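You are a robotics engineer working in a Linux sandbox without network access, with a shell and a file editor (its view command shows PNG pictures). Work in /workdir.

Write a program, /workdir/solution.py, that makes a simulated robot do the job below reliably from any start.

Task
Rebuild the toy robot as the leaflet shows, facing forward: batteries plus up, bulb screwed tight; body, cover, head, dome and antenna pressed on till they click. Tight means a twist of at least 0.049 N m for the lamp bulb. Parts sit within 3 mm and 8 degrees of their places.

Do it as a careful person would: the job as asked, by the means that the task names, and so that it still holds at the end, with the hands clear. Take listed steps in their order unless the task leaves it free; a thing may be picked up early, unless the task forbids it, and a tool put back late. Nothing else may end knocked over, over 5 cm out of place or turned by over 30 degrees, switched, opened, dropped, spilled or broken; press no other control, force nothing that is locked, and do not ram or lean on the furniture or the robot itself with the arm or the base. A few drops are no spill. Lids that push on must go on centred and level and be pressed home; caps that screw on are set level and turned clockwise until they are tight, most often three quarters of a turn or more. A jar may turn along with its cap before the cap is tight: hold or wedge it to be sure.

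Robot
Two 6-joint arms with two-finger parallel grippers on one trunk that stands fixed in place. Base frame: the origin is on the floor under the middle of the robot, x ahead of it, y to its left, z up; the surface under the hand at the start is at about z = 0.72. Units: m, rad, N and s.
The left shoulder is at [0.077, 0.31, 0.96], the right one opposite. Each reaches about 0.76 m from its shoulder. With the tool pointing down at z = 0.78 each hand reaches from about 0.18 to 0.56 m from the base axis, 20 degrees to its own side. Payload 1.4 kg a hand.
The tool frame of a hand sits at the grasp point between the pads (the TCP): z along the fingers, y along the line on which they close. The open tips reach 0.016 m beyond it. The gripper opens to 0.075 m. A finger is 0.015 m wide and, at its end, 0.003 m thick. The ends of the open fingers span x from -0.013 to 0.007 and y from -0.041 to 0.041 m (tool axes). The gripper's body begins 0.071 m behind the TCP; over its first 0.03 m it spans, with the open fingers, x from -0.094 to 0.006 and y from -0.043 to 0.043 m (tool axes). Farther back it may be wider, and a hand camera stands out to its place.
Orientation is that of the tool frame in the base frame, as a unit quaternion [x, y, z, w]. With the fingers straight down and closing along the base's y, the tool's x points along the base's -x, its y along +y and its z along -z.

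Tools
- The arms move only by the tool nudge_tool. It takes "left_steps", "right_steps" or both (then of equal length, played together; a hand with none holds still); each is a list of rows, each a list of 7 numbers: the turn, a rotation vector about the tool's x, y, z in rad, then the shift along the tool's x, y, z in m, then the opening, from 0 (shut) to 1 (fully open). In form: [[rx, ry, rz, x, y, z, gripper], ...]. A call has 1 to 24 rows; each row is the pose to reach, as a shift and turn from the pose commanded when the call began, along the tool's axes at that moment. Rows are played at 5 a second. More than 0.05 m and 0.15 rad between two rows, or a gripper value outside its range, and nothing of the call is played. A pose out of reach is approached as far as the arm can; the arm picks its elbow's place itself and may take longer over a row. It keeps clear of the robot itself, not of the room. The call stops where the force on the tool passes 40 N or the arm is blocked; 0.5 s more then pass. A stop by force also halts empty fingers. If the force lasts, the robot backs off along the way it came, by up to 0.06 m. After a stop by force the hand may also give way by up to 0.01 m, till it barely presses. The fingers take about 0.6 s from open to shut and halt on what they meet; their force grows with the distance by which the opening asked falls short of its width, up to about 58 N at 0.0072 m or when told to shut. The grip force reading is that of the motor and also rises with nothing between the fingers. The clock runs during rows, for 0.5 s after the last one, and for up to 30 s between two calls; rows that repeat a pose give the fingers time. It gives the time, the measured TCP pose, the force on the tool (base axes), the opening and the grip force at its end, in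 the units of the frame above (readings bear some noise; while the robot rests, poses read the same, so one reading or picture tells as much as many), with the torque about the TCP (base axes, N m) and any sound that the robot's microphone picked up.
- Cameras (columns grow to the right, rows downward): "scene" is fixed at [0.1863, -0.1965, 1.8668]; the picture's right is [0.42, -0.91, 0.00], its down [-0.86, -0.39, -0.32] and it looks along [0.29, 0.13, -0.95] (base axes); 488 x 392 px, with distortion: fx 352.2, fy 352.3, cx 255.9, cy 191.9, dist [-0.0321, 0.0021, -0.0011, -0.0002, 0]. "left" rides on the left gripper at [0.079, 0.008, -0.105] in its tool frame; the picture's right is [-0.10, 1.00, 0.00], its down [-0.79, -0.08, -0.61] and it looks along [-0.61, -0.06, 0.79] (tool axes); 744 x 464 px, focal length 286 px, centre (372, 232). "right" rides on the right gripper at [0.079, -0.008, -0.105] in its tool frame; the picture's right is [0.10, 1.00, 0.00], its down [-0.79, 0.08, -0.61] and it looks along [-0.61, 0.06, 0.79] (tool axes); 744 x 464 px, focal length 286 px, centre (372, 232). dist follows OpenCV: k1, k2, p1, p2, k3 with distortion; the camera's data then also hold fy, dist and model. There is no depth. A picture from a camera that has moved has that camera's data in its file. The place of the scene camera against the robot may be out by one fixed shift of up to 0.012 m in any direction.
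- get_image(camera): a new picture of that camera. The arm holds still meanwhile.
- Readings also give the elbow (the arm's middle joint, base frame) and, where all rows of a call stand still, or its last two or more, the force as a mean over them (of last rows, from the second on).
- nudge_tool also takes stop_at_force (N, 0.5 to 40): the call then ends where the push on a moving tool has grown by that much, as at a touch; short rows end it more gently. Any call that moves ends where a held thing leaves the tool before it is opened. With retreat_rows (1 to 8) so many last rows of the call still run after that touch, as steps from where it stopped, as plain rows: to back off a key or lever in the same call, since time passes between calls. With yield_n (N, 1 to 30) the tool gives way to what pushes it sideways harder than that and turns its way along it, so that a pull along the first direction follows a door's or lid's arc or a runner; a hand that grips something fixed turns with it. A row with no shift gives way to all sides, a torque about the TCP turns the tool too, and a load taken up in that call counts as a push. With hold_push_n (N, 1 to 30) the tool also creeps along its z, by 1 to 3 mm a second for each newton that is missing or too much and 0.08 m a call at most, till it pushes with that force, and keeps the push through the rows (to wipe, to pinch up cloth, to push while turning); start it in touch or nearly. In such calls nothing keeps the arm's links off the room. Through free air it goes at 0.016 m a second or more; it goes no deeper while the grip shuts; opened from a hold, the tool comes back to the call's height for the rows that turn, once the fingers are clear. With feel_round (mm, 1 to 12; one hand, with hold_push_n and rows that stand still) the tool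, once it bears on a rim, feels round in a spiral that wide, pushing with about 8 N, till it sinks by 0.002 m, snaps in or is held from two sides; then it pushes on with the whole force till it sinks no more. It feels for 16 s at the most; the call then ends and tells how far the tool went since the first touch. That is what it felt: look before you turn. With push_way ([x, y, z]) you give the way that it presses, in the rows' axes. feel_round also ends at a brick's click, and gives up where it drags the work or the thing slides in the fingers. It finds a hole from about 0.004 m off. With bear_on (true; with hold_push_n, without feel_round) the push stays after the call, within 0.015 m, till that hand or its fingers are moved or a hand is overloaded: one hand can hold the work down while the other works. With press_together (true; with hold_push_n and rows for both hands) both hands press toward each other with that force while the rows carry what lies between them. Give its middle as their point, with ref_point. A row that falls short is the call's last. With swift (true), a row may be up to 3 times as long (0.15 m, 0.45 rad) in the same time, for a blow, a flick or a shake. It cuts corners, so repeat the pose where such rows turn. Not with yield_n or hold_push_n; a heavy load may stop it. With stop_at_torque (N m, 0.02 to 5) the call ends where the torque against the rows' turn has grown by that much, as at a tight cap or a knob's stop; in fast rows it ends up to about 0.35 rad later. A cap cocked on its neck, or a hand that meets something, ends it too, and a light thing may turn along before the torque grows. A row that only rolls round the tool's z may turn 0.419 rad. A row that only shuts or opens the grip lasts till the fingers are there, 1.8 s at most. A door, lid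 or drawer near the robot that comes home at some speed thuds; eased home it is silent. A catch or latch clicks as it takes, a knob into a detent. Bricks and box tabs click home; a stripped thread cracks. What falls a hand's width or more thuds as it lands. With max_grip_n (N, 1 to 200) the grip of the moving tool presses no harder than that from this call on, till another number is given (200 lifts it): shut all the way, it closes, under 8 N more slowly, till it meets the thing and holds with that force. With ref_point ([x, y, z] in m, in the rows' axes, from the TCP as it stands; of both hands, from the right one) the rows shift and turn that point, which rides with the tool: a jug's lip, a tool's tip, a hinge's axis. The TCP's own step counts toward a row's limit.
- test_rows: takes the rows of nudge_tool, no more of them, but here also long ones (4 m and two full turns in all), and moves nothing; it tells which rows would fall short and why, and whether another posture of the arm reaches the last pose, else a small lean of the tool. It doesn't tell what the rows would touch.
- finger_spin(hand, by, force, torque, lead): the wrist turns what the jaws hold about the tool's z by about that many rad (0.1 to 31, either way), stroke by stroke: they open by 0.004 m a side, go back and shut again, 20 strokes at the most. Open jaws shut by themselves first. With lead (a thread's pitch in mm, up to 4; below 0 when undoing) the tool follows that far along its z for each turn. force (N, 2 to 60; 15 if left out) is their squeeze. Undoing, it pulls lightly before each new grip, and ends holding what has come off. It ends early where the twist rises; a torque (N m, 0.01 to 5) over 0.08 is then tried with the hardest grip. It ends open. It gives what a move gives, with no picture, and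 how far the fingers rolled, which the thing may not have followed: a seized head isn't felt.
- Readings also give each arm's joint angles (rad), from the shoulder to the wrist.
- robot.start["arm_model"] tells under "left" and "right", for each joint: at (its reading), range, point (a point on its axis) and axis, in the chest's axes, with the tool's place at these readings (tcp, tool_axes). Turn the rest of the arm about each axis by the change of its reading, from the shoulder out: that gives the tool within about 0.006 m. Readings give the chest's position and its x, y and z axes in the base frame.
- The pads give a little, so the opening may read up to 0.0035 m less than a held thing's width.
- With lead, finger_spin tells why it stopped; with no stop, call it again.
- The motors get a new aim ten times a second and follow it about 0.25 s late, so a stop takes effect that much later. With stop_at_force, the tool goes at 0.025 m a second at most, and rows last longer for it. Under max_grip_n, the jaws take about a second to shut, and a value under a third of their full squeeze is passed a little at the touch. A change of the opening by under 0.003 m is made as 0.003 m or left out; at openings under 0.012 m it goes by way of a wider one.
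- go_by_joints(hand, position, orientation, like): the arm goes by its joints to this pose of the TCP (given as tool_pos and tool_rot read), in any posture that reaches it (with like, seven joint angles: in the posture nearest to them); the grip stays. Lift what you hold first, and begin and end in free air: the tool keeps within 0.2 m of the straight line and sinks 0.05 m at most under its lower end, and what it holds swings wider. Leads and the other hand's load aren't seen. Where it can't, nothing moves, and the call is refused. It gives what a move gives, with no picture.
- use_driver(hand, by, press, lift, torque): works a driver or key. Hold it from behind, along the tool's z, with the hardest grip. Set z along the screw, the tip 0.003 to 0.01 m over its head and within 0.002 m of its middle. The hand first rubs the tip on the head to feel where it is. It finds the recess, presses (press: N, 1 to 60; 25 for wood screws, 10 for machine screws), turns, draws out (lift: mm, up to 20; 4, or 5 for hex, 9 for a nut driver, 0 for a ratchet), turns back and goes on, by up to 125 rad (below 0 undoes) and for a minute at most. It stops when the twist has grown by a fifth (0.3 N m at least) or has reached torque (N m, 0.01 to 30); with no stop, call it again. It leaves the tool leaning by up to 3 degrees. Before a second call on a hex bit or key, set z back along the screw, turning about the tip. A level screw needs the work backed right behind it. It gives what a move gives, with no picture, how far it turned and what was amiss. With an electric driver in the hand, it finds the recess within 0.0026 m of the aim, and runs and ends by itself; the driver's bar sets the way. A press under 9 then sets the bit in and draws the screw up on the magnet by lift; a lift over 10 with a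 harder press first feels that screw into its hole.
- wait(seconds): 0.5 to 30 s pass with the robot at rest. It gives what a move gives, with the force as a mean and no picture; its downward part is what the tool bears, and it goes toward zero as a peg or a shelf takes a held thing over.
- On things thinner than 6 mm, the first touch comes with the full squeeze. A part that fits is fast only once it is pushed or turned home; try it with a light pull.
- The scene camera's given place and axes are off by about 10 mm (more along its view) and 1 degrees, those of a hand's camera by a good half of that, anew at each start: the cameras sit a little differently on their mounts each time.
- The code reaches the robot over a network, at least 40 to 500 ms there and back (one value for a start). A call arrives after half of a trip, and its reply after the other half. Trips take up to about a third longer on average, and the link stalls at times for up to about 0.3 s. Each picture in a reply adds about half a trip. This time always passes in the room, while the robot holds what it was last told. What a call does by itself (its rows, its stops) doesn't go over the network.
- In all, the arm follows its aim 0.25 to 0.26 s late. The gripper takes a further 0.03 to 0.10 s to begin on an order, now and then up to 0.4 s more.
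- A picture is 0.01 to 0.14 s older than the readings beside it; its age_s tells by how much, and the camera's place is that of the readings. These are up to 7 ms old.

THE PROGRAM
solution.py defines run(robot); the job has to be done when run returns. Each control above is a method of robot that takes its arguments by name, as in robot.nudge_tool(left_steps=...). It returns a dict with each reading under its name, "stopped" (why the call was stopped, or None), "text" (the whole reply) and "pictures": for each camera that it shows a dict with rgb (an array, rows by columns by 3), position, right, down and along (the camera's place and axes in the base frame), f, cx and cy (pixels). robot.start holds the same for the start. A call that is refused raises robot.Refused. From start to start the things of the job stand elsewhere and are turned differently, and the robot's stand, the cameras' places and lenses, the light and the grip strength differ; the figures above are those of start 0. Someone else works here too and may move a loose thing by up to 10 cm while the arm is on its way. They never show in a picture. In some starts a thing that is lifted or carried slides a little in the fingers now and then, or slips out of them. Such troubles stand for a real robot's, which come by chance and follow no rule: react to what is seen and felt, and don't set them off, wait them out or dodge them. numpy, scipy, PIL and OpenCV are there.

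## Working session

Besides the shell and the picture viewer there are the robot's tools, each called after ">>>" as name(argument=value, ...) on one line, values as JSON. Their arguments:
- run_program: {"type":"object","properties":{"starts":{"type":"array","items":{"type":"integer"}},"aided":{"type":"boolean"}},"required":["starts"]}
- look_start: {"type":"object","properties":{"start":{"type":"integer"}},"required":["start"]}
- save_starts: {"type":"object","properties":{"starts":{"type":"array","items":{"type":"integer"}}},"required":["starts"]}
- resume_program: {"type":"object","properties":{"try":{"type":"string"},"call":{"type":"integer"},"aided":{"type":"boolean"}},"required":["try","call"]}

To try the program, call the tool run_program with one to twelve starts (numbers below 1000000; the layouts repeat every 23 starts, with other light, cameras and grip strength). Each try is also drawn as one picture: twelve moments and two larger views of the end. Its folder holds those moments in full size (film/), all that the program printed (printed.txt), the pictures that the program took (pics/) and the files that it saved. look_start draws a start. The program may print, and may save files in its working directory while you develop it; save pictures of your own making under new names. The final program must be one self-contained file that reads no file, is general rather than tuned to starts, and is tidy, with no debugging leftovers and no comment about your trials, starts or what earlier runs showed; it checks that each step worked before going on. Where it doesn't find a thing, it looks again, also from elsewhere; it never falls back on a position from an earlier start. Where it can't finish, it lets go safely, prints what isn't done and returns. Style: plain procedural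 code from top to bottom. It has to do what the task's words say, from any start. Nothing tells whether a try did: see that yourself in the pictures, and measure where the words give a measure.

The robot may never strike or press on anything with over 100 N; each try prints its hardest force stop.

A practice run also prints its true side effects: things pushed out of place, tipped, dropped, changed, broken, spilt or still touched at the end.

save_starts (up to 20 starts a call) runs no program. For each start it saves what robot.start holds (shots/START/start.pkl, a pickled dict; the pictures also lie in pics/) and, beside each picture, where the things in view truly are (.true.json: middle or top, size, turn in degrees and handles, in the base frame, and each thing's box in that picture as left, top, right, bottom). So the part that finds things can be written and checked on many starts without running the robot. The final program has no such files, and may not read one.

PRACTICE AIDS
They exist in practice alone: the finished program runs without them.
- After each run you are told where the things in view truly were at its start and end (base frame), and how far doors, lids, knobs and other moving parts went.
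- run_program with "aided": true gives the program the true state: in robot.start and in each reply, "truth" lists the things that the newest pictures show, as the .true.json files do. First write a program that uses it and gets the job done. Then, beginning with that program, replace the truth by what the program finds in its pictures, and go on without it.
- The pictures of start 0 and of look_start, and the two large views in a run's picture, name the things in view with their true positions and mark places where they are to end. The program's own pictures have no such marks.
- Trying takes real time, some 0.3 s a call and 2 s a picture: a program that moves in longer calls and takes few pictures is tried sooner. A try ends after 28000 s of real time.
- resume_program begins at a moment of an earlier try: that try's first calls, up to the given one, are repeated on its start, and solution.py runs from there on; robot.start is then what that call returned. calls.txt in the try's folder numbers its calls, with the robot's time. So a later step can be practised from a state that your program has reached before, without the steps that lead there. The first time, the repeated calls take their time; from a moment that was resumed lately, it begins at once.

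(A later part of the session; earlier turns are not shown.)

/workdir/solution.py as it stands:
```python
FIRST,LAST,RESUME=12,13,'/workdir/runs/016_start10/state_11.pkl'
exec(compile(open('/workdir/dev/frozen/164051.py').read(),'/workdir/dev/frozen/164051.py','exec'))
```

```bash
                frames[name].update(pose=rise(TABLE + 0.02 - middle_of(name)[2]) @ where(name), trust=0, best=0, misses=1)
        for _ in range(3 if riding(hand) else 1):
            if gap_at(hand, arms[hand]['q'], False) < 0.008:
                with contextlib.suppress(RuntimeError, now['robot'].Refused):
                    glide(hand, rise(LIFT) @ where(hand), 0.005) if riding(hand) else draw_back(hand)


def do_step(step):
    """Works at one step of the leaflet till it is done, or has failed too often."""
    now['failed'], mishaps = [], 0
    for _ in range(30):
        now['trying'] = []
        try:
            name = next((name for name in known() if frames[name].get('step') == step), None)
            if name is None:
                advance(step)
            elif finish(name, step):
                make_fast(name, step)
                return True
        except (RuntimeError, LookupError, now['robot'].Refused) as trouble:
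            print(f'Trouble: {trouble}.')
            now['failed'] += now['trying']
            mishaps += 6 if isinstance(trouble, LookupError) else 1
            recover()
            if mishaps > 11:
                break
    return False


def stand_clear():
    """Puts down whatever is held and takes both hands away."""
    for hand in SIDE:
        with contextlib.suppress(RuntimeError, now['robot'].Refused):
            for name in riding(hand):
                set_aside(name)
        with contextlib.suppress(RuntimeError, now['robot'].Refused):
            go(hand, home(hand))


def run(robot):
    begin(robot)
    for hand in SIDE:
        calibrate_camera(hand)
    survey()
    left = list(itertools.dropwhile(do_step, STEPS))
    stand_clear()
    print('Not done: ' + ', '.join(step[0] for step in left) if left else 'The toy robot is built.')
E
python - <<'E'
import sys; sys.path.insert(0,'/workdir/dev'); from ed import *
sub('i',"""    choices = [(*easiest(name, grips[some], width, [rise(-max(0, off_seat(name, step)[5]))], extra[some] + 3 * np.arccos(-grips[some, 2, 2] ** 3 * 0 + np.abs(grips[some, 2, 2]).clip(0, 1))), width)
""","""    choices = [(*easiest(name, grips[some], width, [rise(-max(0, off_seat(name, step)[5]))], extra[some] + 3 * lean[some]), width)
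""")
sub('i',"""    upright = (where(name) @ grips)[:, 2, 2] < -np.cos(32 * DEG)
""","""    lean = np.arccos(np.clip(-(where(name) @ grips)[:, 2, 2], -1, 1))
""")
sub('i',"for width in np.unique(widths[upright]) for some in [upright & (widths == width)]]","for width in np.unique(widths[lean < 33 * DEG]) for some in [(lean < 33 * DEG) & (widths == width)]]")
sub('i',"""        disturb(step[1], [0.3, 0.3, 1.5], [0.5, 0.5, 0.3]) if step[1] != 'base' else None
""","""        disturb(step[1], [0.1, 0.1, 1], [0.4, 0.4, 0.1])
""")
sub('h',"(name in FOAMS and ground_under(middle_of(other)[None])[0] > TABLE))]","(name in FOAMS and lies_on(name, other)))]")
sub('h',"def slide_of(",'''def lies_on(foam, name):
    return (np.abs(apply(inv(where(foam)), middle_of(name))[:2]) < [0.1, 0.095]).all()


def slide_of(''')
E
python - <<'E'
s=open('/workdir/dev/t_plan.py').read()
s=s.replace("""            if not P: n=names[0];o='NONE'
            else:
                p,n=min(P,key=lambda p:p[0]['cost']);o=f"{p['cost']:.1f}"
""","""            for k in range(4):
                if P: break
                n=names[0];w=way_out(n)
                if not w: break
                if w[1]: frames[w[0]]['pose']=w[1][5]@where(w[0]);frames[w[0]]['shoved']=frames[w[0]].get('shoved',0)+w[1][3]*0.02;o+=f"PUSH {w[0]} {w[1][1][0]} c{w[1][0]:.1f} l{lean(w[1][2]):.0f} {np.round(w[1][3][:2],1)} {w[1][4]*1e3:.0f}mm "
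                else:
                    p=plan(w[0],None);o+=f"PARK {w[0]} "
                    if p: frames[w[0]]['pose']=p['target']
                P=[p for p in [(plan(n,step),n)] if p[0]]
            if not P: n=names[0];o+='NONE'
            else:
                p,n=min(P,key=lambda p:p[0]['cost']);o+=f"{p['cost']:.1f}"
""").replace("done.add(n);","done.add(n);frames[n]['step']=step;").replace("load(s);","load(s);[frames[n].update(pose=shift([float(os.environ.get('DX',0)),0,0])@where(n)) for n in known()];")
open('/workdir/dev/t_plan.py','w').write(s)
E
pkill -f tmp/t_plan.py; export OMP_NUM_THREADS=1 OPENBLAS_NUM_THREADS=1; python build.py; (ONLY=body DX=0.015 python dev/t_plan.py 0 8 20 22 11 17 14 7 > tmp/p1.txt 2>&1 &); ONLY=bulb,antenna timeout 500 python dev/t_plan.py 7 8 12 21 20; cat tmp/p1.txt
```

```text
7 cpu129 bulb 7.7 r15:0>0 r15:8>83 | ante PUSH rack r c0.0 l0 [1. 0.] 29mm 4.8 r12:38>52
8 cpu171 bulb PUSH rack r c0.0 l0 [ 0. -1.] 28mm 8.8 r15:23>23 l15:8>83 | ante 10.0 r12:30>30 l12:45>45
12 cpu65 bulb PUSH rack r c0.0 l0 [1. 0.] 29mm 3.8 r15:8>83 | ante 5.4 r12:8>83
21 cpu125 bulb 3.8 r15:8>83 | ante PUSH antenna r c1.0 l48 [-0.1  1. ] 26mm PUSH rack r c0.0 l0 [0. 1.] 28mm 11.7 r4:45>45 l12:45>45
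0 cpu11 body PUSH body l c0.4 l35 [0.9 0.5] 49mm 7.0 l70:54>38 r53:60>30
8 cpu11 body PUSH body l c0.6 l35 [0.1 1. ] 46mm 5.9 l70:60>30 l53:60>30
20 cpu2 body PUSH tray r c0.2 l20 [0. 1.] 28mm 3.6 r53:78>30 | -
22 cpu11 body PUSH body l c0.7 l48 [-0.4 -0.9] 46mm 6.6 r70:52>38 l53:45>45 | -
11 cpu9 body 6.5 l70:53>38 r53:60>30
17 cpu7 body 7.1 l70:38>52 l53:45>45
14 cpu9 body 6.4 l70:45>45 r53:60>30
7 cpu8 body 6.1 r70:60>30 r53:60>30
```

```bash
cd /workdir && ls && wc -l src/* && cat dev/harness.py && cat dev/mk.sh && cat build.py
```

```text
__pycache__
build.py
dev
pics
runs
shots
solution.py
src
start0
tmp
   174 src/a_geometry.py
   188 src/b_shapes.py
   202 src/c_vision.py
   171 src/d_world.py
   143 src/e_room.py
   195 src/f_motion.py
   368 src/g_sight.py
   232 src/h_plan.py
   391 src/i_skills.py
   183 src/j_run.py
  2247 total
"""dev harness: logging, checkpoints, overlays.  exec'd after full.py and tools.py.  FIRST/LAST step, RESUME=(folder, step) set before."""
import traceback,builtins,resource
LOG=open('log.txt','w',buffering=1);REC=[];CALLS=[0];TRUTH={};LASTPIC={};DEPTH=[0]
def log(*a): builtins.print(f"[{CALLS[0]} {now['reply'].get('t',0):.0f}s]"+' '*DEPTH[0],*a,file=LOG)
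def print(*a): log('PRINT',*a)
def fm(v): return '['+' '.join('%.1f'%x for x in np.r_[np.array(v[:3])/DEG,np.array(v[3:])/MM])+']'
def lean(T): return np.degrees(np.arccos(np.clip(-T[2,2],-1,1)))
class Proxy:
    def __init__(s,robot): s.robot=robot;s.Refused=robot.Refused;s.start=robot.start
    def __getattr__(s,n):
        def f(**k):
            before={h:(arms[h]['aim'].copy(),arms[h]['q'].copy(),arms[h]['bias'].copy()) for h in arms}
            try: r=getattr(s.robot,n)(**k)
            except s.Refused as e: log('REFUSED',n,e);raise
            CALLS[0]+=1
            if n=='get_image':
                LASTPIC[k['camera']]=r['pictures'][k['camera']]['rgb']
                TRUTH['now']=truth_list(r.get('truth'))
            REC.append((CALLS[0],n,k,{a:b for a,b in r.items() if a not in('pictures','text')},before,WHO[-1]))
            keys=('t:','left_','right_','chest','left joints','right joints')
            extra=[l for l in r['text'].split('\n') if l.strip() and not l.startswith(keys)]
            if extra and n!='get_image': log('TEXT',n,' / '.join(extra)[:400])
            return r
        return f
WHO=['']
def wrap(fname,after=None,before=None):
    f=globals()[fname]
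    def g(*a,**k):
        if before: log(fname,before(*a,**k))
        WHO.append(fname);DEPTH[0]+=bool(before)
        try: r=f(*a,**k)
        finally: WHO.pop();DEPTH[0]-=bool(before)
        if after: log(fname+':',after(r,*a,**k))
        return r
    globals()[fname]=g
def vs_truth(n):
    c=[t for t in TRUTH.get('now',[]) if t[0]==kind_of(n)]
    if not c or n not in frames: return ''
    t=min(c,key=lambda t:np.linalg.norm(t[1]-middle_of(n)));y,tl=yaw_tilt(where(n))
    return f"est {np.round(middle_of(n)*1e3).astype(int).tolist()} y{y:.0f} t{tl:.0f} true {np.round(t[1]*1e3).astype(int).tolist()} y{t[2]:.0f} t{t[3]:.0f}"
_take_view=take_view;LASTVIEW={}
def take_view(h):
    v=_take_view(h);LASTVIEW[h]=dict(f=v['f'],centre=v['centre'],size=v['size']);return v
SNAP={}
def snap(r,h,names=None):
    SNAP[CALLS[0]]=(h,LASTVIEW[h],{n:where(n) for n in known()+['left','right','left camera','right camera']},{x:arms[x]['width'] for x in SIDE},r)
    return f"{h[0]} "+' '.join(f'{n}={v:.2f}' for n,v in r.items() if v)
wrap('look',snap)
wrap('adopt',lambda r,v,h,n,f:f"{n} q{quality(f):.2f} rivals {len(frames[n]['rivals'])} {vs_truth(n)}")
wrap('inspect',lambda r,n:f"{n} {r} doubt {doubt_of(n)*1e3:.1f} rivals {len(frames[n].get('rivals') or [])} {vs_truth(n)}",lambda n:n)
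wrap('plan',lambda r,n,*a:r and f"{n} cost {r['cost']:.1f} {r['hand']} w{r['width']*1e3:.0f} lean {lean(where(n)@r['turn']@r['grip']):.0f}>{lean(r['target']@r['grip']):.0f} last {r['last']} to {np.round(r['target'][:3,3],3)} pad {np.round(r['grip'][:3,3]*1e3)}")
wrap('take_hold',lambda r,n,h,g,w:f"width {arms[h]['width']*1e3:.1f}/{w*1e3:.1f} force {now['reply'][h+'_finger_force']} off {fm(untwist(frames[n]['pose']@g))}",lambda n,*a:n)
_check_hold=check_hold
def check_hold(n):
    T=frames[n]['pose'];r=_check_hold(n);log('check_hold',n,'%.2f'%r,'moved',fm(untwist(shift(-TIPS)@frames[n]['pose']@inv(T)@shift(TIPS))),'w%.1f'%(arms[frames[n]['on']]['width']*1e3),vs_truth(n));return r
wrap('glide',lambda r,h,T,*a,**k:fm(miss_of(h,T,TIPS))+f" F{now['reply'][h+'_ft_force']}")
_bring=bring
def bring(h,T,p,*a):
    m=miss_of(h,T,p);n=CALLS[0];WHO.append('bring');DEPTH[0]+=1
    try: _bring(h,T,p,*a)
    finally: WHO.pop();DEPTH[0]-=1
    if CALLS[0]>n: log('bring',CALLS[0]-n,fm(m),'>',fm(miss_of(h,T,p)))
wrap('inch')
wrap('go');wrap('aim_camera',lambda r,h,p,*a,**k:f"{h} dist {np.linalg.norm(where(h+' camera')[:3,3]-p.mean(0)):.3f} tilt {np.degrees(np.arccos(unit(where(h+' camera')[:3,3]-p.mean(0))[2])):.0f}")
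wrap('look_at_toy',lambda r,n,s:f"off {fm(off_seat(n,s))} doubt {doubt_of(n,s[1])*1e3:.2f}")
wrap('dip',lambda r,h,p,d:f"{d*1e3:.1f} z {apply(where(h),p)[2]*1e3:.1f} F{now['reply'][h+'_ft_force']}")
wrap('press',lambda r,h,p,f:f"{f} at {np.round(apply(where(h),p)*1e3,1)} lean {lean(where(h)):.1f} F{now['reply'][h+'_ft_force']}")
for _n in ('put_down','put_in','let_go'): wrap(_n,lambda r,n,*a:vs_truth(n),lambda n,*a:n)
for _n in ('survey','recover','lead_in','press_on_top','screw_tight'): wrap(_n,None,lambda *a:'')
def save(tag):
    pickle.dump((CALLS[0],{k:v for k,v in now.items() if k not in('robot','reply')},arms,frames,errors),open(f'state_{tag}.pkl','wb'))
def restore(robot,path):
    CALLS[0],n,a,f,e=pickle.load(open(path,'rb'));now.clear();now.update(n,robot=robot,reply=robot.start);arms.update(a);frames.clear();frames.update(f);errors.update(e)
class Enough(Exception): pass
_do_step=do_step;SUMMARY=[]
def do_step(step,*a):
    i=STEPS.index(step)
    if i<FIRST: return True
    if i>LAST: raise Enough
    save(i);log('======== STEP',i,step);c=CALLS[0];t=now['reply']['t'] if 't' in now['reply'] else 0
    r=_do_step(step,*a);SUMMARY.append(f"{step[0][:3]}{'' if r else '!'}{CALLS[0]-c}");save(i+1)
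    return r
_run=run
def run(robot):
    global begin,calibrate_camera,survey
    try:
        if RESUME:
            keep=survey
            def once(): globals()['survey']=keep
            begin=lambda r:restore(r,RESUME.replace('*',os.getcwd().split('start')[-1]));calibrate_camera=lambda h:None;survey=once
        _run(Proxy(robot))
    except Enough: pass
    except Exception: log(traceback.format_exc());builtins.print(traceback.format_exc()[-300:])
    finally:
        pickle.dump((REC,SNAP),open('rec.pkl','wb'))
        builtins.print(*SUMMARY,'cpu%.0f'%time.process_time(),'mem%d'%(resource.getrusage(0).ru_maxrss/1e3))
# usage: mk.sh FIRST LAST [state file]   -> dev solution.py (frozen copy of the code)
cd /workdir; python build.py; n=$(date +%H%M%S); mkdir -p dev/frozen; cat dev/full.py dev/tools.py dev/harness.py $EXTRA > dev/frozen/$n.py
echo "FIRST,LAST,RESUME=$1,$2,'$3'
exec(compile(open('/workdir/dev/frozen/$n.py').read(),'/workdir/dev/frozen/$n.py','exec'))" > solution.py
python -m py_compile dev/frozen/$n.py
import glob,sys
src=''.join(open(f).read() for f in sorted(glob.glob('/workdir/src/*.py')))
open('/workdir/dev/full.py','w').write(src)
if len(sys.argv)>1 and sys.argv[1]=='final': open('/workdir/solution.py','w').write(src)
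```

```bash
cd /workdir && cat src/a_geometry.py src/b_shapes.py
```

```text
"""Rebuilds the toy robot from its leaflet with two soft arms and their hand cameras.

The parts are found by fitting their shapes to the pictures. One filter holds their places together with the
errors of the arms and cameras. Each part is picked up, regripped on the table if need be, lined up over its
seat under both cameras, put in and checked.
"""
import contextlib
import functools
import itertools

import cv2
import numpy as np
from scipy.optimize import lsq_linear
from scipy.sparse.csgraph import dijkstra
from scipy.spatial import ConvexHull
from scipy.spatial.distance import cdist
from scipy.spatial.transform import Rotation

MM, DEG = 0.001, np.pi / 180
TABLE = 0.72
SIDE = {'left': 1.0, 'right': -1.0}
OTHER = {'left': 'right', 'right': 'left'}


# ---------------------------------------------------------------- Poses (4 x 4) and twists (turn, then shift)

def unit(v):
    return v / (np.linalg.norm(v, axis=-1, keepdims=True) + 1e-12)


def shift(v):
    v = np.asarray(v, float)
    T = np.tile(np.eye(4), v.shape[:-1] + (1, 1))
    T[..., :3, 3] = v
    return T


def rise(height):
    return shift(np.multiply.outer(height, [0, 0, 1.0]))


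def turn(axis, angle):
    T = np.tile(np.eye(4), np.shape(angle) + (1, 1))
    i, j = (axis + 1) % 3, (axis + 2) % 3
    T[..., i, i] = T[..., j, j] = np.cos(angle)
    T[..., j, i] = np.sin(angle)
    T[..., i, j] = -T[..., j, i]
    return T


def pose(R, p):
    T = shift(p)
    T[..., :3, :3] = R[..., :3, :3]
    return T


def inv(T):
    R = np.swapaxes(T[..., :3, :3], -1, -2)
    return pose(R, -(R @ T[..., :3, 3:])[..., 0])


def apply(T, points):
    return points @ T[:3, :3].T + T[:3, 3]


def skew(v):
    return np.array([[0, -v[2], v[1]], [v[2], 0, -v[0]], [-v[1], v[0], 0]])


def twist(d):
    return pose(cv2.Rodrigues(np.array(d[:3], float))[0], d[3:])


def untwist(T):
    R = T[:3, :3]
    sine = np.array([R[2, 1] - R[1, 2], R[0, 2] - R[2, 0], R[1, 0] - R[0, 1]]) / 2
    return np.r_[sine if np.trace(R) > 2.9999 else cv2.Rodrigues(R.copy())[0][:, 0], T[:3, 3]]


def angle_of(T):
    return np.arccos(np.clip((T[..., 0, 0] + T[..., 1, 1] + T[..., 2, 2] - 1) / 2, -1, 1))


def adjoint(T):
    A = np.zeros((6, 6))
    A[:3, :3] = A[3:, 3:] = T[:3, :3]
    A[3:, :3] = skew(T[:3, 3]) @ T[:3, :3]
    return A


def spread(degrees, millimetres):
    """The covariance of a twist."""
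    return np.diag(np.r_[np.ones(3) * degrees * DEG, np.ones(3) * millimetres * MM] ** 2)


def spread_about(T, point, degrees, millimetres):
    """The same for a body at T that turns about one of its points, with the figures given along the room's axes."""
    A = adjoint(pose(T[:3, :3].T, point))
    return A @ spread(degrees, millimetres) @ A.T


# ---------------------------------------------------------------- The arms' joints

LINKS = [((0, 0, 0), 2, 1, 0), ((0.02, 0, 0), 1, 1, 0), ((0, 0, 0.264), 1, 1, -90), ((0.245, 0, 0.06), 1, 1, -90),
         ((0, 0, -0.074), 0, -1, 0), ((0, 0, 0), 2, -1, 0)]  # offset, axis, sense, degrees at a reading of nought
DOWN = np.diag([-1.0, 1, -1, 1])
WRIST_TO_TOOL = np.array([0.044, 0, 0.1663])
TIPS, TIPS_END = np.array([(-1, 0, 12), (-0.6, 0, 15)]) * MM
LOWEST = np.array([-2.4, -1.536, 0.5, -1.536, -1.536, -2.059])
HIGHEST = np.array([2.4, 2.059, 3.054, 1.536, 1.536, 2.059])


def shoulder(hand):
    return np.array([0.06, 0.3 * SIDE[hand], 0.96])


def link_poses(hand, q):
    """The poses of the six links and of the tool, for joint angles of shape (..., 6)."""
    frames = [shift(shoulder(hand))]
    for i, (offset, axis, sense, nought) in enumerate(LINKS):
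        frames.append(frames[-1] @ shift(offset) @ turn(axis, sense * q[..., i] + nought * DEG))
    return frames[1:] + [frames[-1] @ DOWN @ shift(WRIST_TO_TOOL)]


def forward(hand, q):
    return link_poses(hand, q)[6]


def jacobian(hand, q):
    """The twist of the tool, in its own axes, for each joint's turn."""
    frames = link_poses(hand, q)
    back = inv(frames[6])
    return np.array([sense * adjoint(back @ F)[:, axis] for F, (_, axis, sense, _) in zip(frames, LINKS)]).T


def backward(hand, T):
    """The joint angles for tool poses. Out of reach, the elbow comes out straight, which is beyond its range."""
    upper, fore, kink, wrist = 0.264, np.hypot(0.245, 0.06), np.arctan2(0.06, 0.245), 0.074
    x, y, z = np.moveaxis(T[..., :3, 3] - T[..., :3, :3] @ WRIST_TO_TOOL - shoulder(hand), -1, 0)
    swing = np.arctan2(y, x)
    R = turn(2, -swing) @ T
    pitch = np.arctan2(-R[..., 0, 2], -R[..., 2, 2])
    side = -np.arcsin(np.clip(R[..., 1, 2], -1, 1))
    R = turn(0, side) @ turn(1, -pitch) @ R
    out, up = np.hypot(x, y) - 0.02 + wrist * np.sin(pitch), z + wrist * np.cos(pitch)
    cosine = (out ** 2 + up ** 2 - upper ** 2 - fore ** 2) / (2 * upper * fore)
    bend = np.arccos(np.clip(cosine, -1, 1))
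    lean = np.arctan2(out, up) - np.arctan2(fore * np.sin(bend), upper + fore * np.cos(bend))
    return np.stack([swing, lean, bend + kink, pitch + np.pi - lean - bend - kink, side, np.arctan2(R[..., 0, 1], R[..., 1, 1])], -1)


def leeway(q):
    """How far (rad) the joints keep from their ends; below 0 is out of reach."""
    return np.minimum(q - LOWEST, HIGHEST - q).min(-1)


def own_weight(q, weights=((14, 1, (0, 0, 0.17)), (12, 2, (0.16, 0, 0.05)), (4, 4, (0, 0, 0)), (7, 5, (0, 0, -0.07)))):
    """About the torque (N m) on each joint from the arm's weight, or from given weights (N, link, place on it)."""
    frames, torque = link_poses('left', q), np.zeros(q.shape)
    for weight, link, middle in weights:
        point = (frames[link] @ np.r_[middle, 1])[..., :3]
        for i in range(1, min(link, 5) + 1):
            axis, arm = LINKS[i][2] * frames[i][..., :3, LINKS[i][1]], point - frames[i][..., :3, 3]
            torque[..., i] += weight * (axis[..., 1] * arm[..., 0] - axis[..., 0] * arm[..., 1])
    return torque


def read_joints(hand, reply):
    """The joint angles of a reply, sharpened by its finer reading of the tool's position."""
    a, s = reply[hand + '_joint angles'], -SIDE[hand]
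    q = np.array([s * a[0], a[1], a[3], a[4], s * (a[5] - np.pi / 2), s * a[6]])
    J = jacobian(hand, q)[3:]
    miss = apply(inv(forward(hand, q)), np.array(reply[hand + '_tool_pos']))
    return q + J.T @ np.linalg.solve(J @ J.T + 0.003 * np.eye(3), miss)


# ---------------------------------------------------------------- Shapes, made of convex pieces (sizes in mm)

COLOURS = ['any', 'grey', 'dark', 'red', 'teal', 'orange', 'yellow', 'green', 'cream', 'steel', 'glass', 'stripe']
BOTH = (-1, 1)


def solid(points, colour, **more):
    return dict(points=np.array(points, float) * MM, colour=colour, **more)


def block(x, y, z, colour, rounded=0.0, bevel=None, **more):
    """A box given by its spans, with rounded edges, or with a bevel (width, height) at its top or, below 0, its foot."""
    low, high = np.sort([x, y, z], 1).T.astype(float)
    signs = np.array(list(itertools.product(BOTH, repeat=3)))
    points = (low + high) / 2 + signs * ((high - low) / 2 - rounded)
    if rounded:
        ways = unit(np.array([w for w in itertools.product((0, 1, 2.5), repeat=3) if max(w) == 2.5]))
        points = (points[:, None] + rounded * signs[:, None] * ways).reshape(-1, 3)
    if bevel:
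        end = signs[:, 2] * bevel[1] > 0
        points = np.vstack([points[~end], points[end] - [0, 0, bevel[1]], points[end] - signs[end] * [bevel[0], bevel[0], 0]])
    return solid(points, colour, smooth=rounded > 0, **more)


def lathe(profile, colour, at=(0, 0, 0), axis=2, **more):
    """A turned piece from pairs of radius and height."""
    n = 32 if max(r for r, _ in profile) > 10 else 20
    a = np.arange(n) * 2 * np.pi / n
    ring = np.c_[np.cos(a), np.sin(a)] * (1 + 3.3 / n ** 2)
    points = np.vstack([np.c_[r * ring, np.full(n, h)] for r, h in profile])
    return solid(np.roll(points, axis + 1, 1) + at, colour, round=axis == 2, **more)


def rod(radius, low, high, colour, **more):
    return lathe([(radius, low), (radius, high)], colour, **more)


def mark(axis, side, at, size, colour):
    """Paint, or the mouth of a hole, on a face: a rectangle (two sizes) or a disc (a radius)."""
    a = np.arange(20) * np.pi / 10
    flat = np.array([(-1, -1), (1, -1), (1, 1), (-1, 1)]) * size / 2 if np.ndim(size) else size * np.c_[np.cos(a), np.sin(a)]
    return dict(ring=(np.insert(flat, axis, 0, 1) + at) * MM, normal=np.eye(3)[axis] * side, colour=colour)


def part_pieces():
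    """The pieces of each kind of thing. The origin is under its middle, and its front is toward -y."""
    base = [block((-39.7, 39.7), (-49.5, 49.5), (6.2, 30.2), 'teal', 3.3)]
    leg = [block((-13, 13), (-15, 15), (0, 50), 'grey')]
    body = [block((-39, 39), (-18, 26.2), (0, 70), 'red'), block((-39, 39), (-26.4, -18), (0, 22.4), 'red'),
            mark(1, 1, (0, 26.2, 42), (30, 20), 'any') | dict(faint=True), mark(1, -1, (0, -26.9, 10.8), (72.3, 8.5), 'yellow')]
    cover = [block((-38.9, 38.9), (-26.2, 26.2), (0, 20), 'teal'), block((-6, 6), (-6, 6), (20, 30), 'steel', bevel=(1.4, 2.4))]
    cover += [mark(1, -1, (x, -26.8, 8.5), 3.7, 'yellow') for x in (-14.1, 0, 14.1)]
    head = [block((-25.1, 25.1), (-22, 22), (0, 40), 'grey'), rod(16.2, 40, 43, 'red', hollow=True), mark(2, 1, (0, 0, 43), 12.6, 'grey'),
            mark(2, 1, (0, 0, 40), (8.6, 8.6), 'any'), mark(2, -1, (0, 0, 0), (12.5, 12.5), 'any'), mark(1, -1, (0, -22, 11.1), (24.6, 7.9), 'any')]
    panel = [block((-24.4, 24.4), (-2, 2), (0, 61), 'cream', bevel=(1.2, -1.7)), mark(1, -1, (0, -2, 19.8), (34.6, 5.6), 'any')]
    for s in BOTH:
        base += [block((s * 39.8, s * 59.7), (-57.8, 57.8), (0, 26.9), 'dark', 7), block((s * 16, s * 24), (-4, 4), (30.2, 94), 'steel', bevel=(1.3, 2.1)),
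                 mark(1, -1, (s * 24, -50.5, 17.8), 6.3, 'yellow')] + [mark(0, s, (s * 60, y, 13.6), 9, 'steel') for y in (-40, -13.3, 13.3, 40)]
        leg += [mark(2, s, (0, 0, 25 + s * 25), (8.5, 8.5), 'any')]
        for z in (17, 25, 33):
            leg += [mark(1, s, (0, s * 15, z), (26, 2.7), 'stripe')] + [mark(0, s, (s * 13, y, z), (7, 2.7), 'stripe') for y in (-11.5, 11.5)]
        body += [block((s * 25.4, s * 39), (-26.4, -18), (22.4, 70), 'red'), block((s * 21.1, s * 25.4), (-26.4, -23.2), (22.4, 70), 'red'),
                 block((s * 30.1, s * 35.6), (-18.5, 18.5), (70, 75), 'grey', bevel=(1.2, 2)),
                 mark(2, 1, (s * 18, 5.3, 70), (15.3, 15.3), 'any'), mark(2, -1, (s * 20, 0, 0), (8.5, 8.5), 'any')]
        cover += [block((s * 38.9, s * 63), (-12, 12), (2.9, 20), 'teal'), mark(2, 1, (s * 51.1, 0, 20), (8.4, 8.4), 'any')]
        head += [rod(6.6, s * 25.1, s * 28, 'red', at=(0, 0, 21.7), axis=0), mark(1, -1, (s * 9.3, -22, 26.5), 6.4, 'yellow')]
        panel += [mark(1, -1, (s * 8.9, -2, 36.2), 7, 'grey')]
    arm = [block((-9, 31), (-9, 9), (64, 76), 'grey', 3.4), rod(7.5, 19, 64, 'grey', at=(22.3, 0, 0)), block((17.2, 27), (-13, 13), (0, 17.5), 'red'),
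           block((-4, 4), (-4, 4), (48, 64), 'grey', bevel=(1, -1.4))]
    arm += [rod(7.8, z, z + 2.7, 'stripe', at=(22.3, 0, 0), hollow=True) for z in (29.1, 36.3, 43.6)]
    ball = np.linspace(0.2, np.pi - 0.2, 9)
    foam = block((-100, 100), (-95, 95), (0, 16), 'grey')
    return dict(
        base=base, leg=leg, body=body, cover=cover, head=head, panel=panel, arm=arm,
        battery=[rod(7.1, 0, 34.4, 'green'), rod(7.1, 34.4, 47.8, 'steel'), rod(2.6, 47.8, 49, 'steel')],
        bulb=[rod(3.9, 0, 7.6, 'any'), lathe([(5.7, 7.6), (7.3, 12.1), (7.3, 23.8), (4, 29)], 'orange')],
        dome=[lathe([(19.8, 0), (19.8, 24.4), (15.8, 30)], 'glass', smooth=True), rod(6.8, 30, 39, 'red')]
        + [mark(2, -1, (0, 0, 0), radius, 'glass') for radius in (16.7, 19.7)],
        antenna=[rod(2.1, 0, 8, 'steel'), rod(5.8, 8, 19, 'steel'), rod(1.8, 19, 37, 'steel'), lathe(list(zip(6 * np.sin(ball), 42 - 6 * np.cos(ball))), 'red')],
        tray=[foam] + [mark(2, 1, (x, -65, 16), (16, 16), 'any') for x in (-70, -20)],
        rack=[foam] + [block((x - 11, x + 11), (54, 76), (16, 85), 'grey') for x in (-75, 30)],
        shop=[block((40, 470), (174, 300), (0, 40), 'any'), block((40, 470), (195, 330), (40, 260), 'any'), block((315, 480), (-80, 100), (0, 55), 'any')])


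# Cuts through a finger from its tip back: z, then x, inner y and outer y on the camera's side and on the far side.
FINGER = np.array([(15, 5.8, 0.1, 3, -7.1, 0.1, 3), (-9.5, 5, 1.75, 7.45, -29, 0.9, 5.45), (-51, 5.3, 4.3, 24.5, -58, 2.2, 18.5),
                   (-70, 6, 4.3, 25, -94, 2.2, 20)])


def finger_pieces(opening, count=3):
    cuts = [[(x, y, z) for x, inner, outer in np.reshape(sides, (2, 3)) for y in (inner, outer)] for z, *sides in FINGER]
    return [solid((np.array(a + b) + [0, opening / 2, 0]) * [1, s, 1], 'dark', smooth=True) for s in BOTH for a, b in zip(cuts[:count], cuts[1:])]


def points_along(a, b, step):
    n = max(1, round(np.linalg.norm(b - a) / step))
    return a + (b - a) * ((np.arange(n) + 0.5) / n)[:, None], np.linalg.norm(b - a) / n / step


def hull_of(piece):
    """The piece's hull, its distinct planes, and the plane of each of the hull's triangles."""
    hull = ConvexHull(piece['points'])
    _, first, face = np.unique(np.round(hull.equations * [1, 1, 1, 20], 4) + 0.0, axis=0, return_index=True, return_inverse=True)
    return hull, hull.equations[first], face.ravel()


def screens_of(pieces):
    """What hides the view: planes and corners of the pieces, and balls round them."""
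    pieces = [p for p in pieces if 'points' in p and not p.get('hollow')]
    middles = np.array([p['points'].mean(0) for p in pieces])
    return dict(planes=[hull_of(p)[1] for p in pieces], corners=[p['points'] for p in pieces], middles=middles,
                radii=np.array([np.linalg.norm(p['points'] - m, axis=1).max() for p, m in zip(pieces, middles)]))


def prism_of(piece):
    """The upright box or cylinder round a piece: middle, half sizes and the radius by which its plan is grown."""
    low, high = piece['points'].min(0), piece['points'].max(0)
    radius = (high - low)[0] / 2 * bool(piece.get('round'))
    return np.r_[(low + high) / 2, (high - low) / 2 - [radius, radius, 0], radius]


def buried(screens, points, depth):
    return np.any([(points @ planes[:, :3].T + planes[:, 3]).max(1) < -depth for planes in screens['planes']], 0)


def without_seams(edges, pieces):
    """Leaves out the edge points at which a face goes on flush in another of the pieces."""
    left, right, over = (buried(screens_of(pieces), edges[:, :3] + 0.1 * MM * (a * edges[:, 6:9] + b * edges[:, 9:12]), 0) for a, b in ((1, -1), (-1, 1), (1, 1)))
    return edges[over | ~(left | right) | (edges[:, 12] == 0)]


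def build(pieces, step=2 * MM, grain=3 * MM):
    """A model: edge points (place, way, the two faces' normals, sharp, weight) and skin points (place, normal, colour)."""
    chance = np.random.default_rng(0)
    solids, marks = [p for p in pieces if 'points' in p], [p for p in pieces if 'ring' in p]
    edges, skin = [], []
    for piece in solids:
        (hull, planes, face), own = hull_of(piece), []
        for i, corners in enumerate(hull.simplices):
            normal = planes[face[i], :3]
            for k, j in enumerate(hull.neighbors[i]):
                next_normal = planes[face[j], :3]
                if j > i and normal @ next_normal < 0.9995:
                    a, b = hull.points[np.delete(corners, k)]
                    points, weight = points_along(a, b, step)
                    sharp = normal @ next_normal < 0.75 and not piece.get('smooth')
                    own += [[*p, *unit(b - a), *normal, *next_normal, sharp, weight] for p in points]
            a, b, c = hull.points[corners]
            count = int(np.linalg.norm(skew(b - a) @ (c - a)) / 2 / grain ** 2 + chance.random())
            skin += [[*p, *normal, COLOURS.index(piece['colour'])] for p in chance.dirichlet([1, 1, 1], count) @ hull.points[corners]]
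        edges += list(without_seams(np.array(own), [p for p in solids if p['colour'] == piece['colour'] and not p.get('hollow')] + [piece | dict(hollow=False)]))
    skin = np.array(skin)
    for piece in marks:
        ring, normal = piece['ring'], piece['normal']
        for a, b in zip(ring, np.roll(ring, -1, 0)):
            points, weight = points_along(a, b, step)
            edges += [[*p, *unit(b - a), *normal, *normal, True, weight] for p in points if not piece.get('faint')]
        inward = np.cross(np.roll(ring, -1, 0) - ring, normal)
        inward *= np.sign(inward[0] @ (ring.mean(0) - ring[0]))
        on = (np.abs((skin[:, :3] - ring[0]) @ normal) < 1.1 * MM) & (skin[:, 3:6] @ normal > 0.9)
        skin[on & (skin[:, :3] @ inward.T > (ring * inward).sum(1)).all(1), 6] = COLOURS.index(piece['colour'])
    edges, screens = np.array(edges, float), screens_of(pieces)
    skin = skin[~buried(screens, skin[:, :3] + 0.4 * MM * skin[:, 3:6], 0)]
    corners = np.vstack([piece['points'] for piece in solids])
    corners = corners[ConvexHull(corners).vertices]
    middle = (corners.min(0) + corners.max(0)) / 2
    return dict(edges=edges[~buried(screens, edges[:, :3], 0.15 * MM)], skin=chance.permutation(skin), screens=screens, corners=corners,
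                prisms=np.array([prism_of(piece) for piece in solids]), middle=middle, radius=np.linalg.norm(corners - middle, axis=1).max())


@functools.cache
def model_of(kind):
    return build(part_pieces()[kind], *dict(tray=(4 * MM, 8 * MM), rack=(4 * MM, 8 * MM), shop=(0.1, 0.05)).get(kind, ()))


@functools.cache
def gripper_screens(opening):
    body = [block((-94, 6), (-50, 50), (-92, -60), 'dark'), block((-93, -58), (-60, 60), (-66, -52), 'dark'), rod(34, -200, -92, 'dark', at=(-44, 0, 0))]
    return screens_of(finger_pieces(opening) + body)


def finger_model(opening):
    """The fingers' outline as the hand's own camera sees it."""
    model = build(finger_pieces(opening, 2))
    x, z = model['edges'][:, 0] / MM, model['edges'][:, 2] / MM
    return model | dict(edges=model['edges'][(z > -50) & (x > -40) & (np.abs(z - FINGER[1, 0]) > 0.01)])
```

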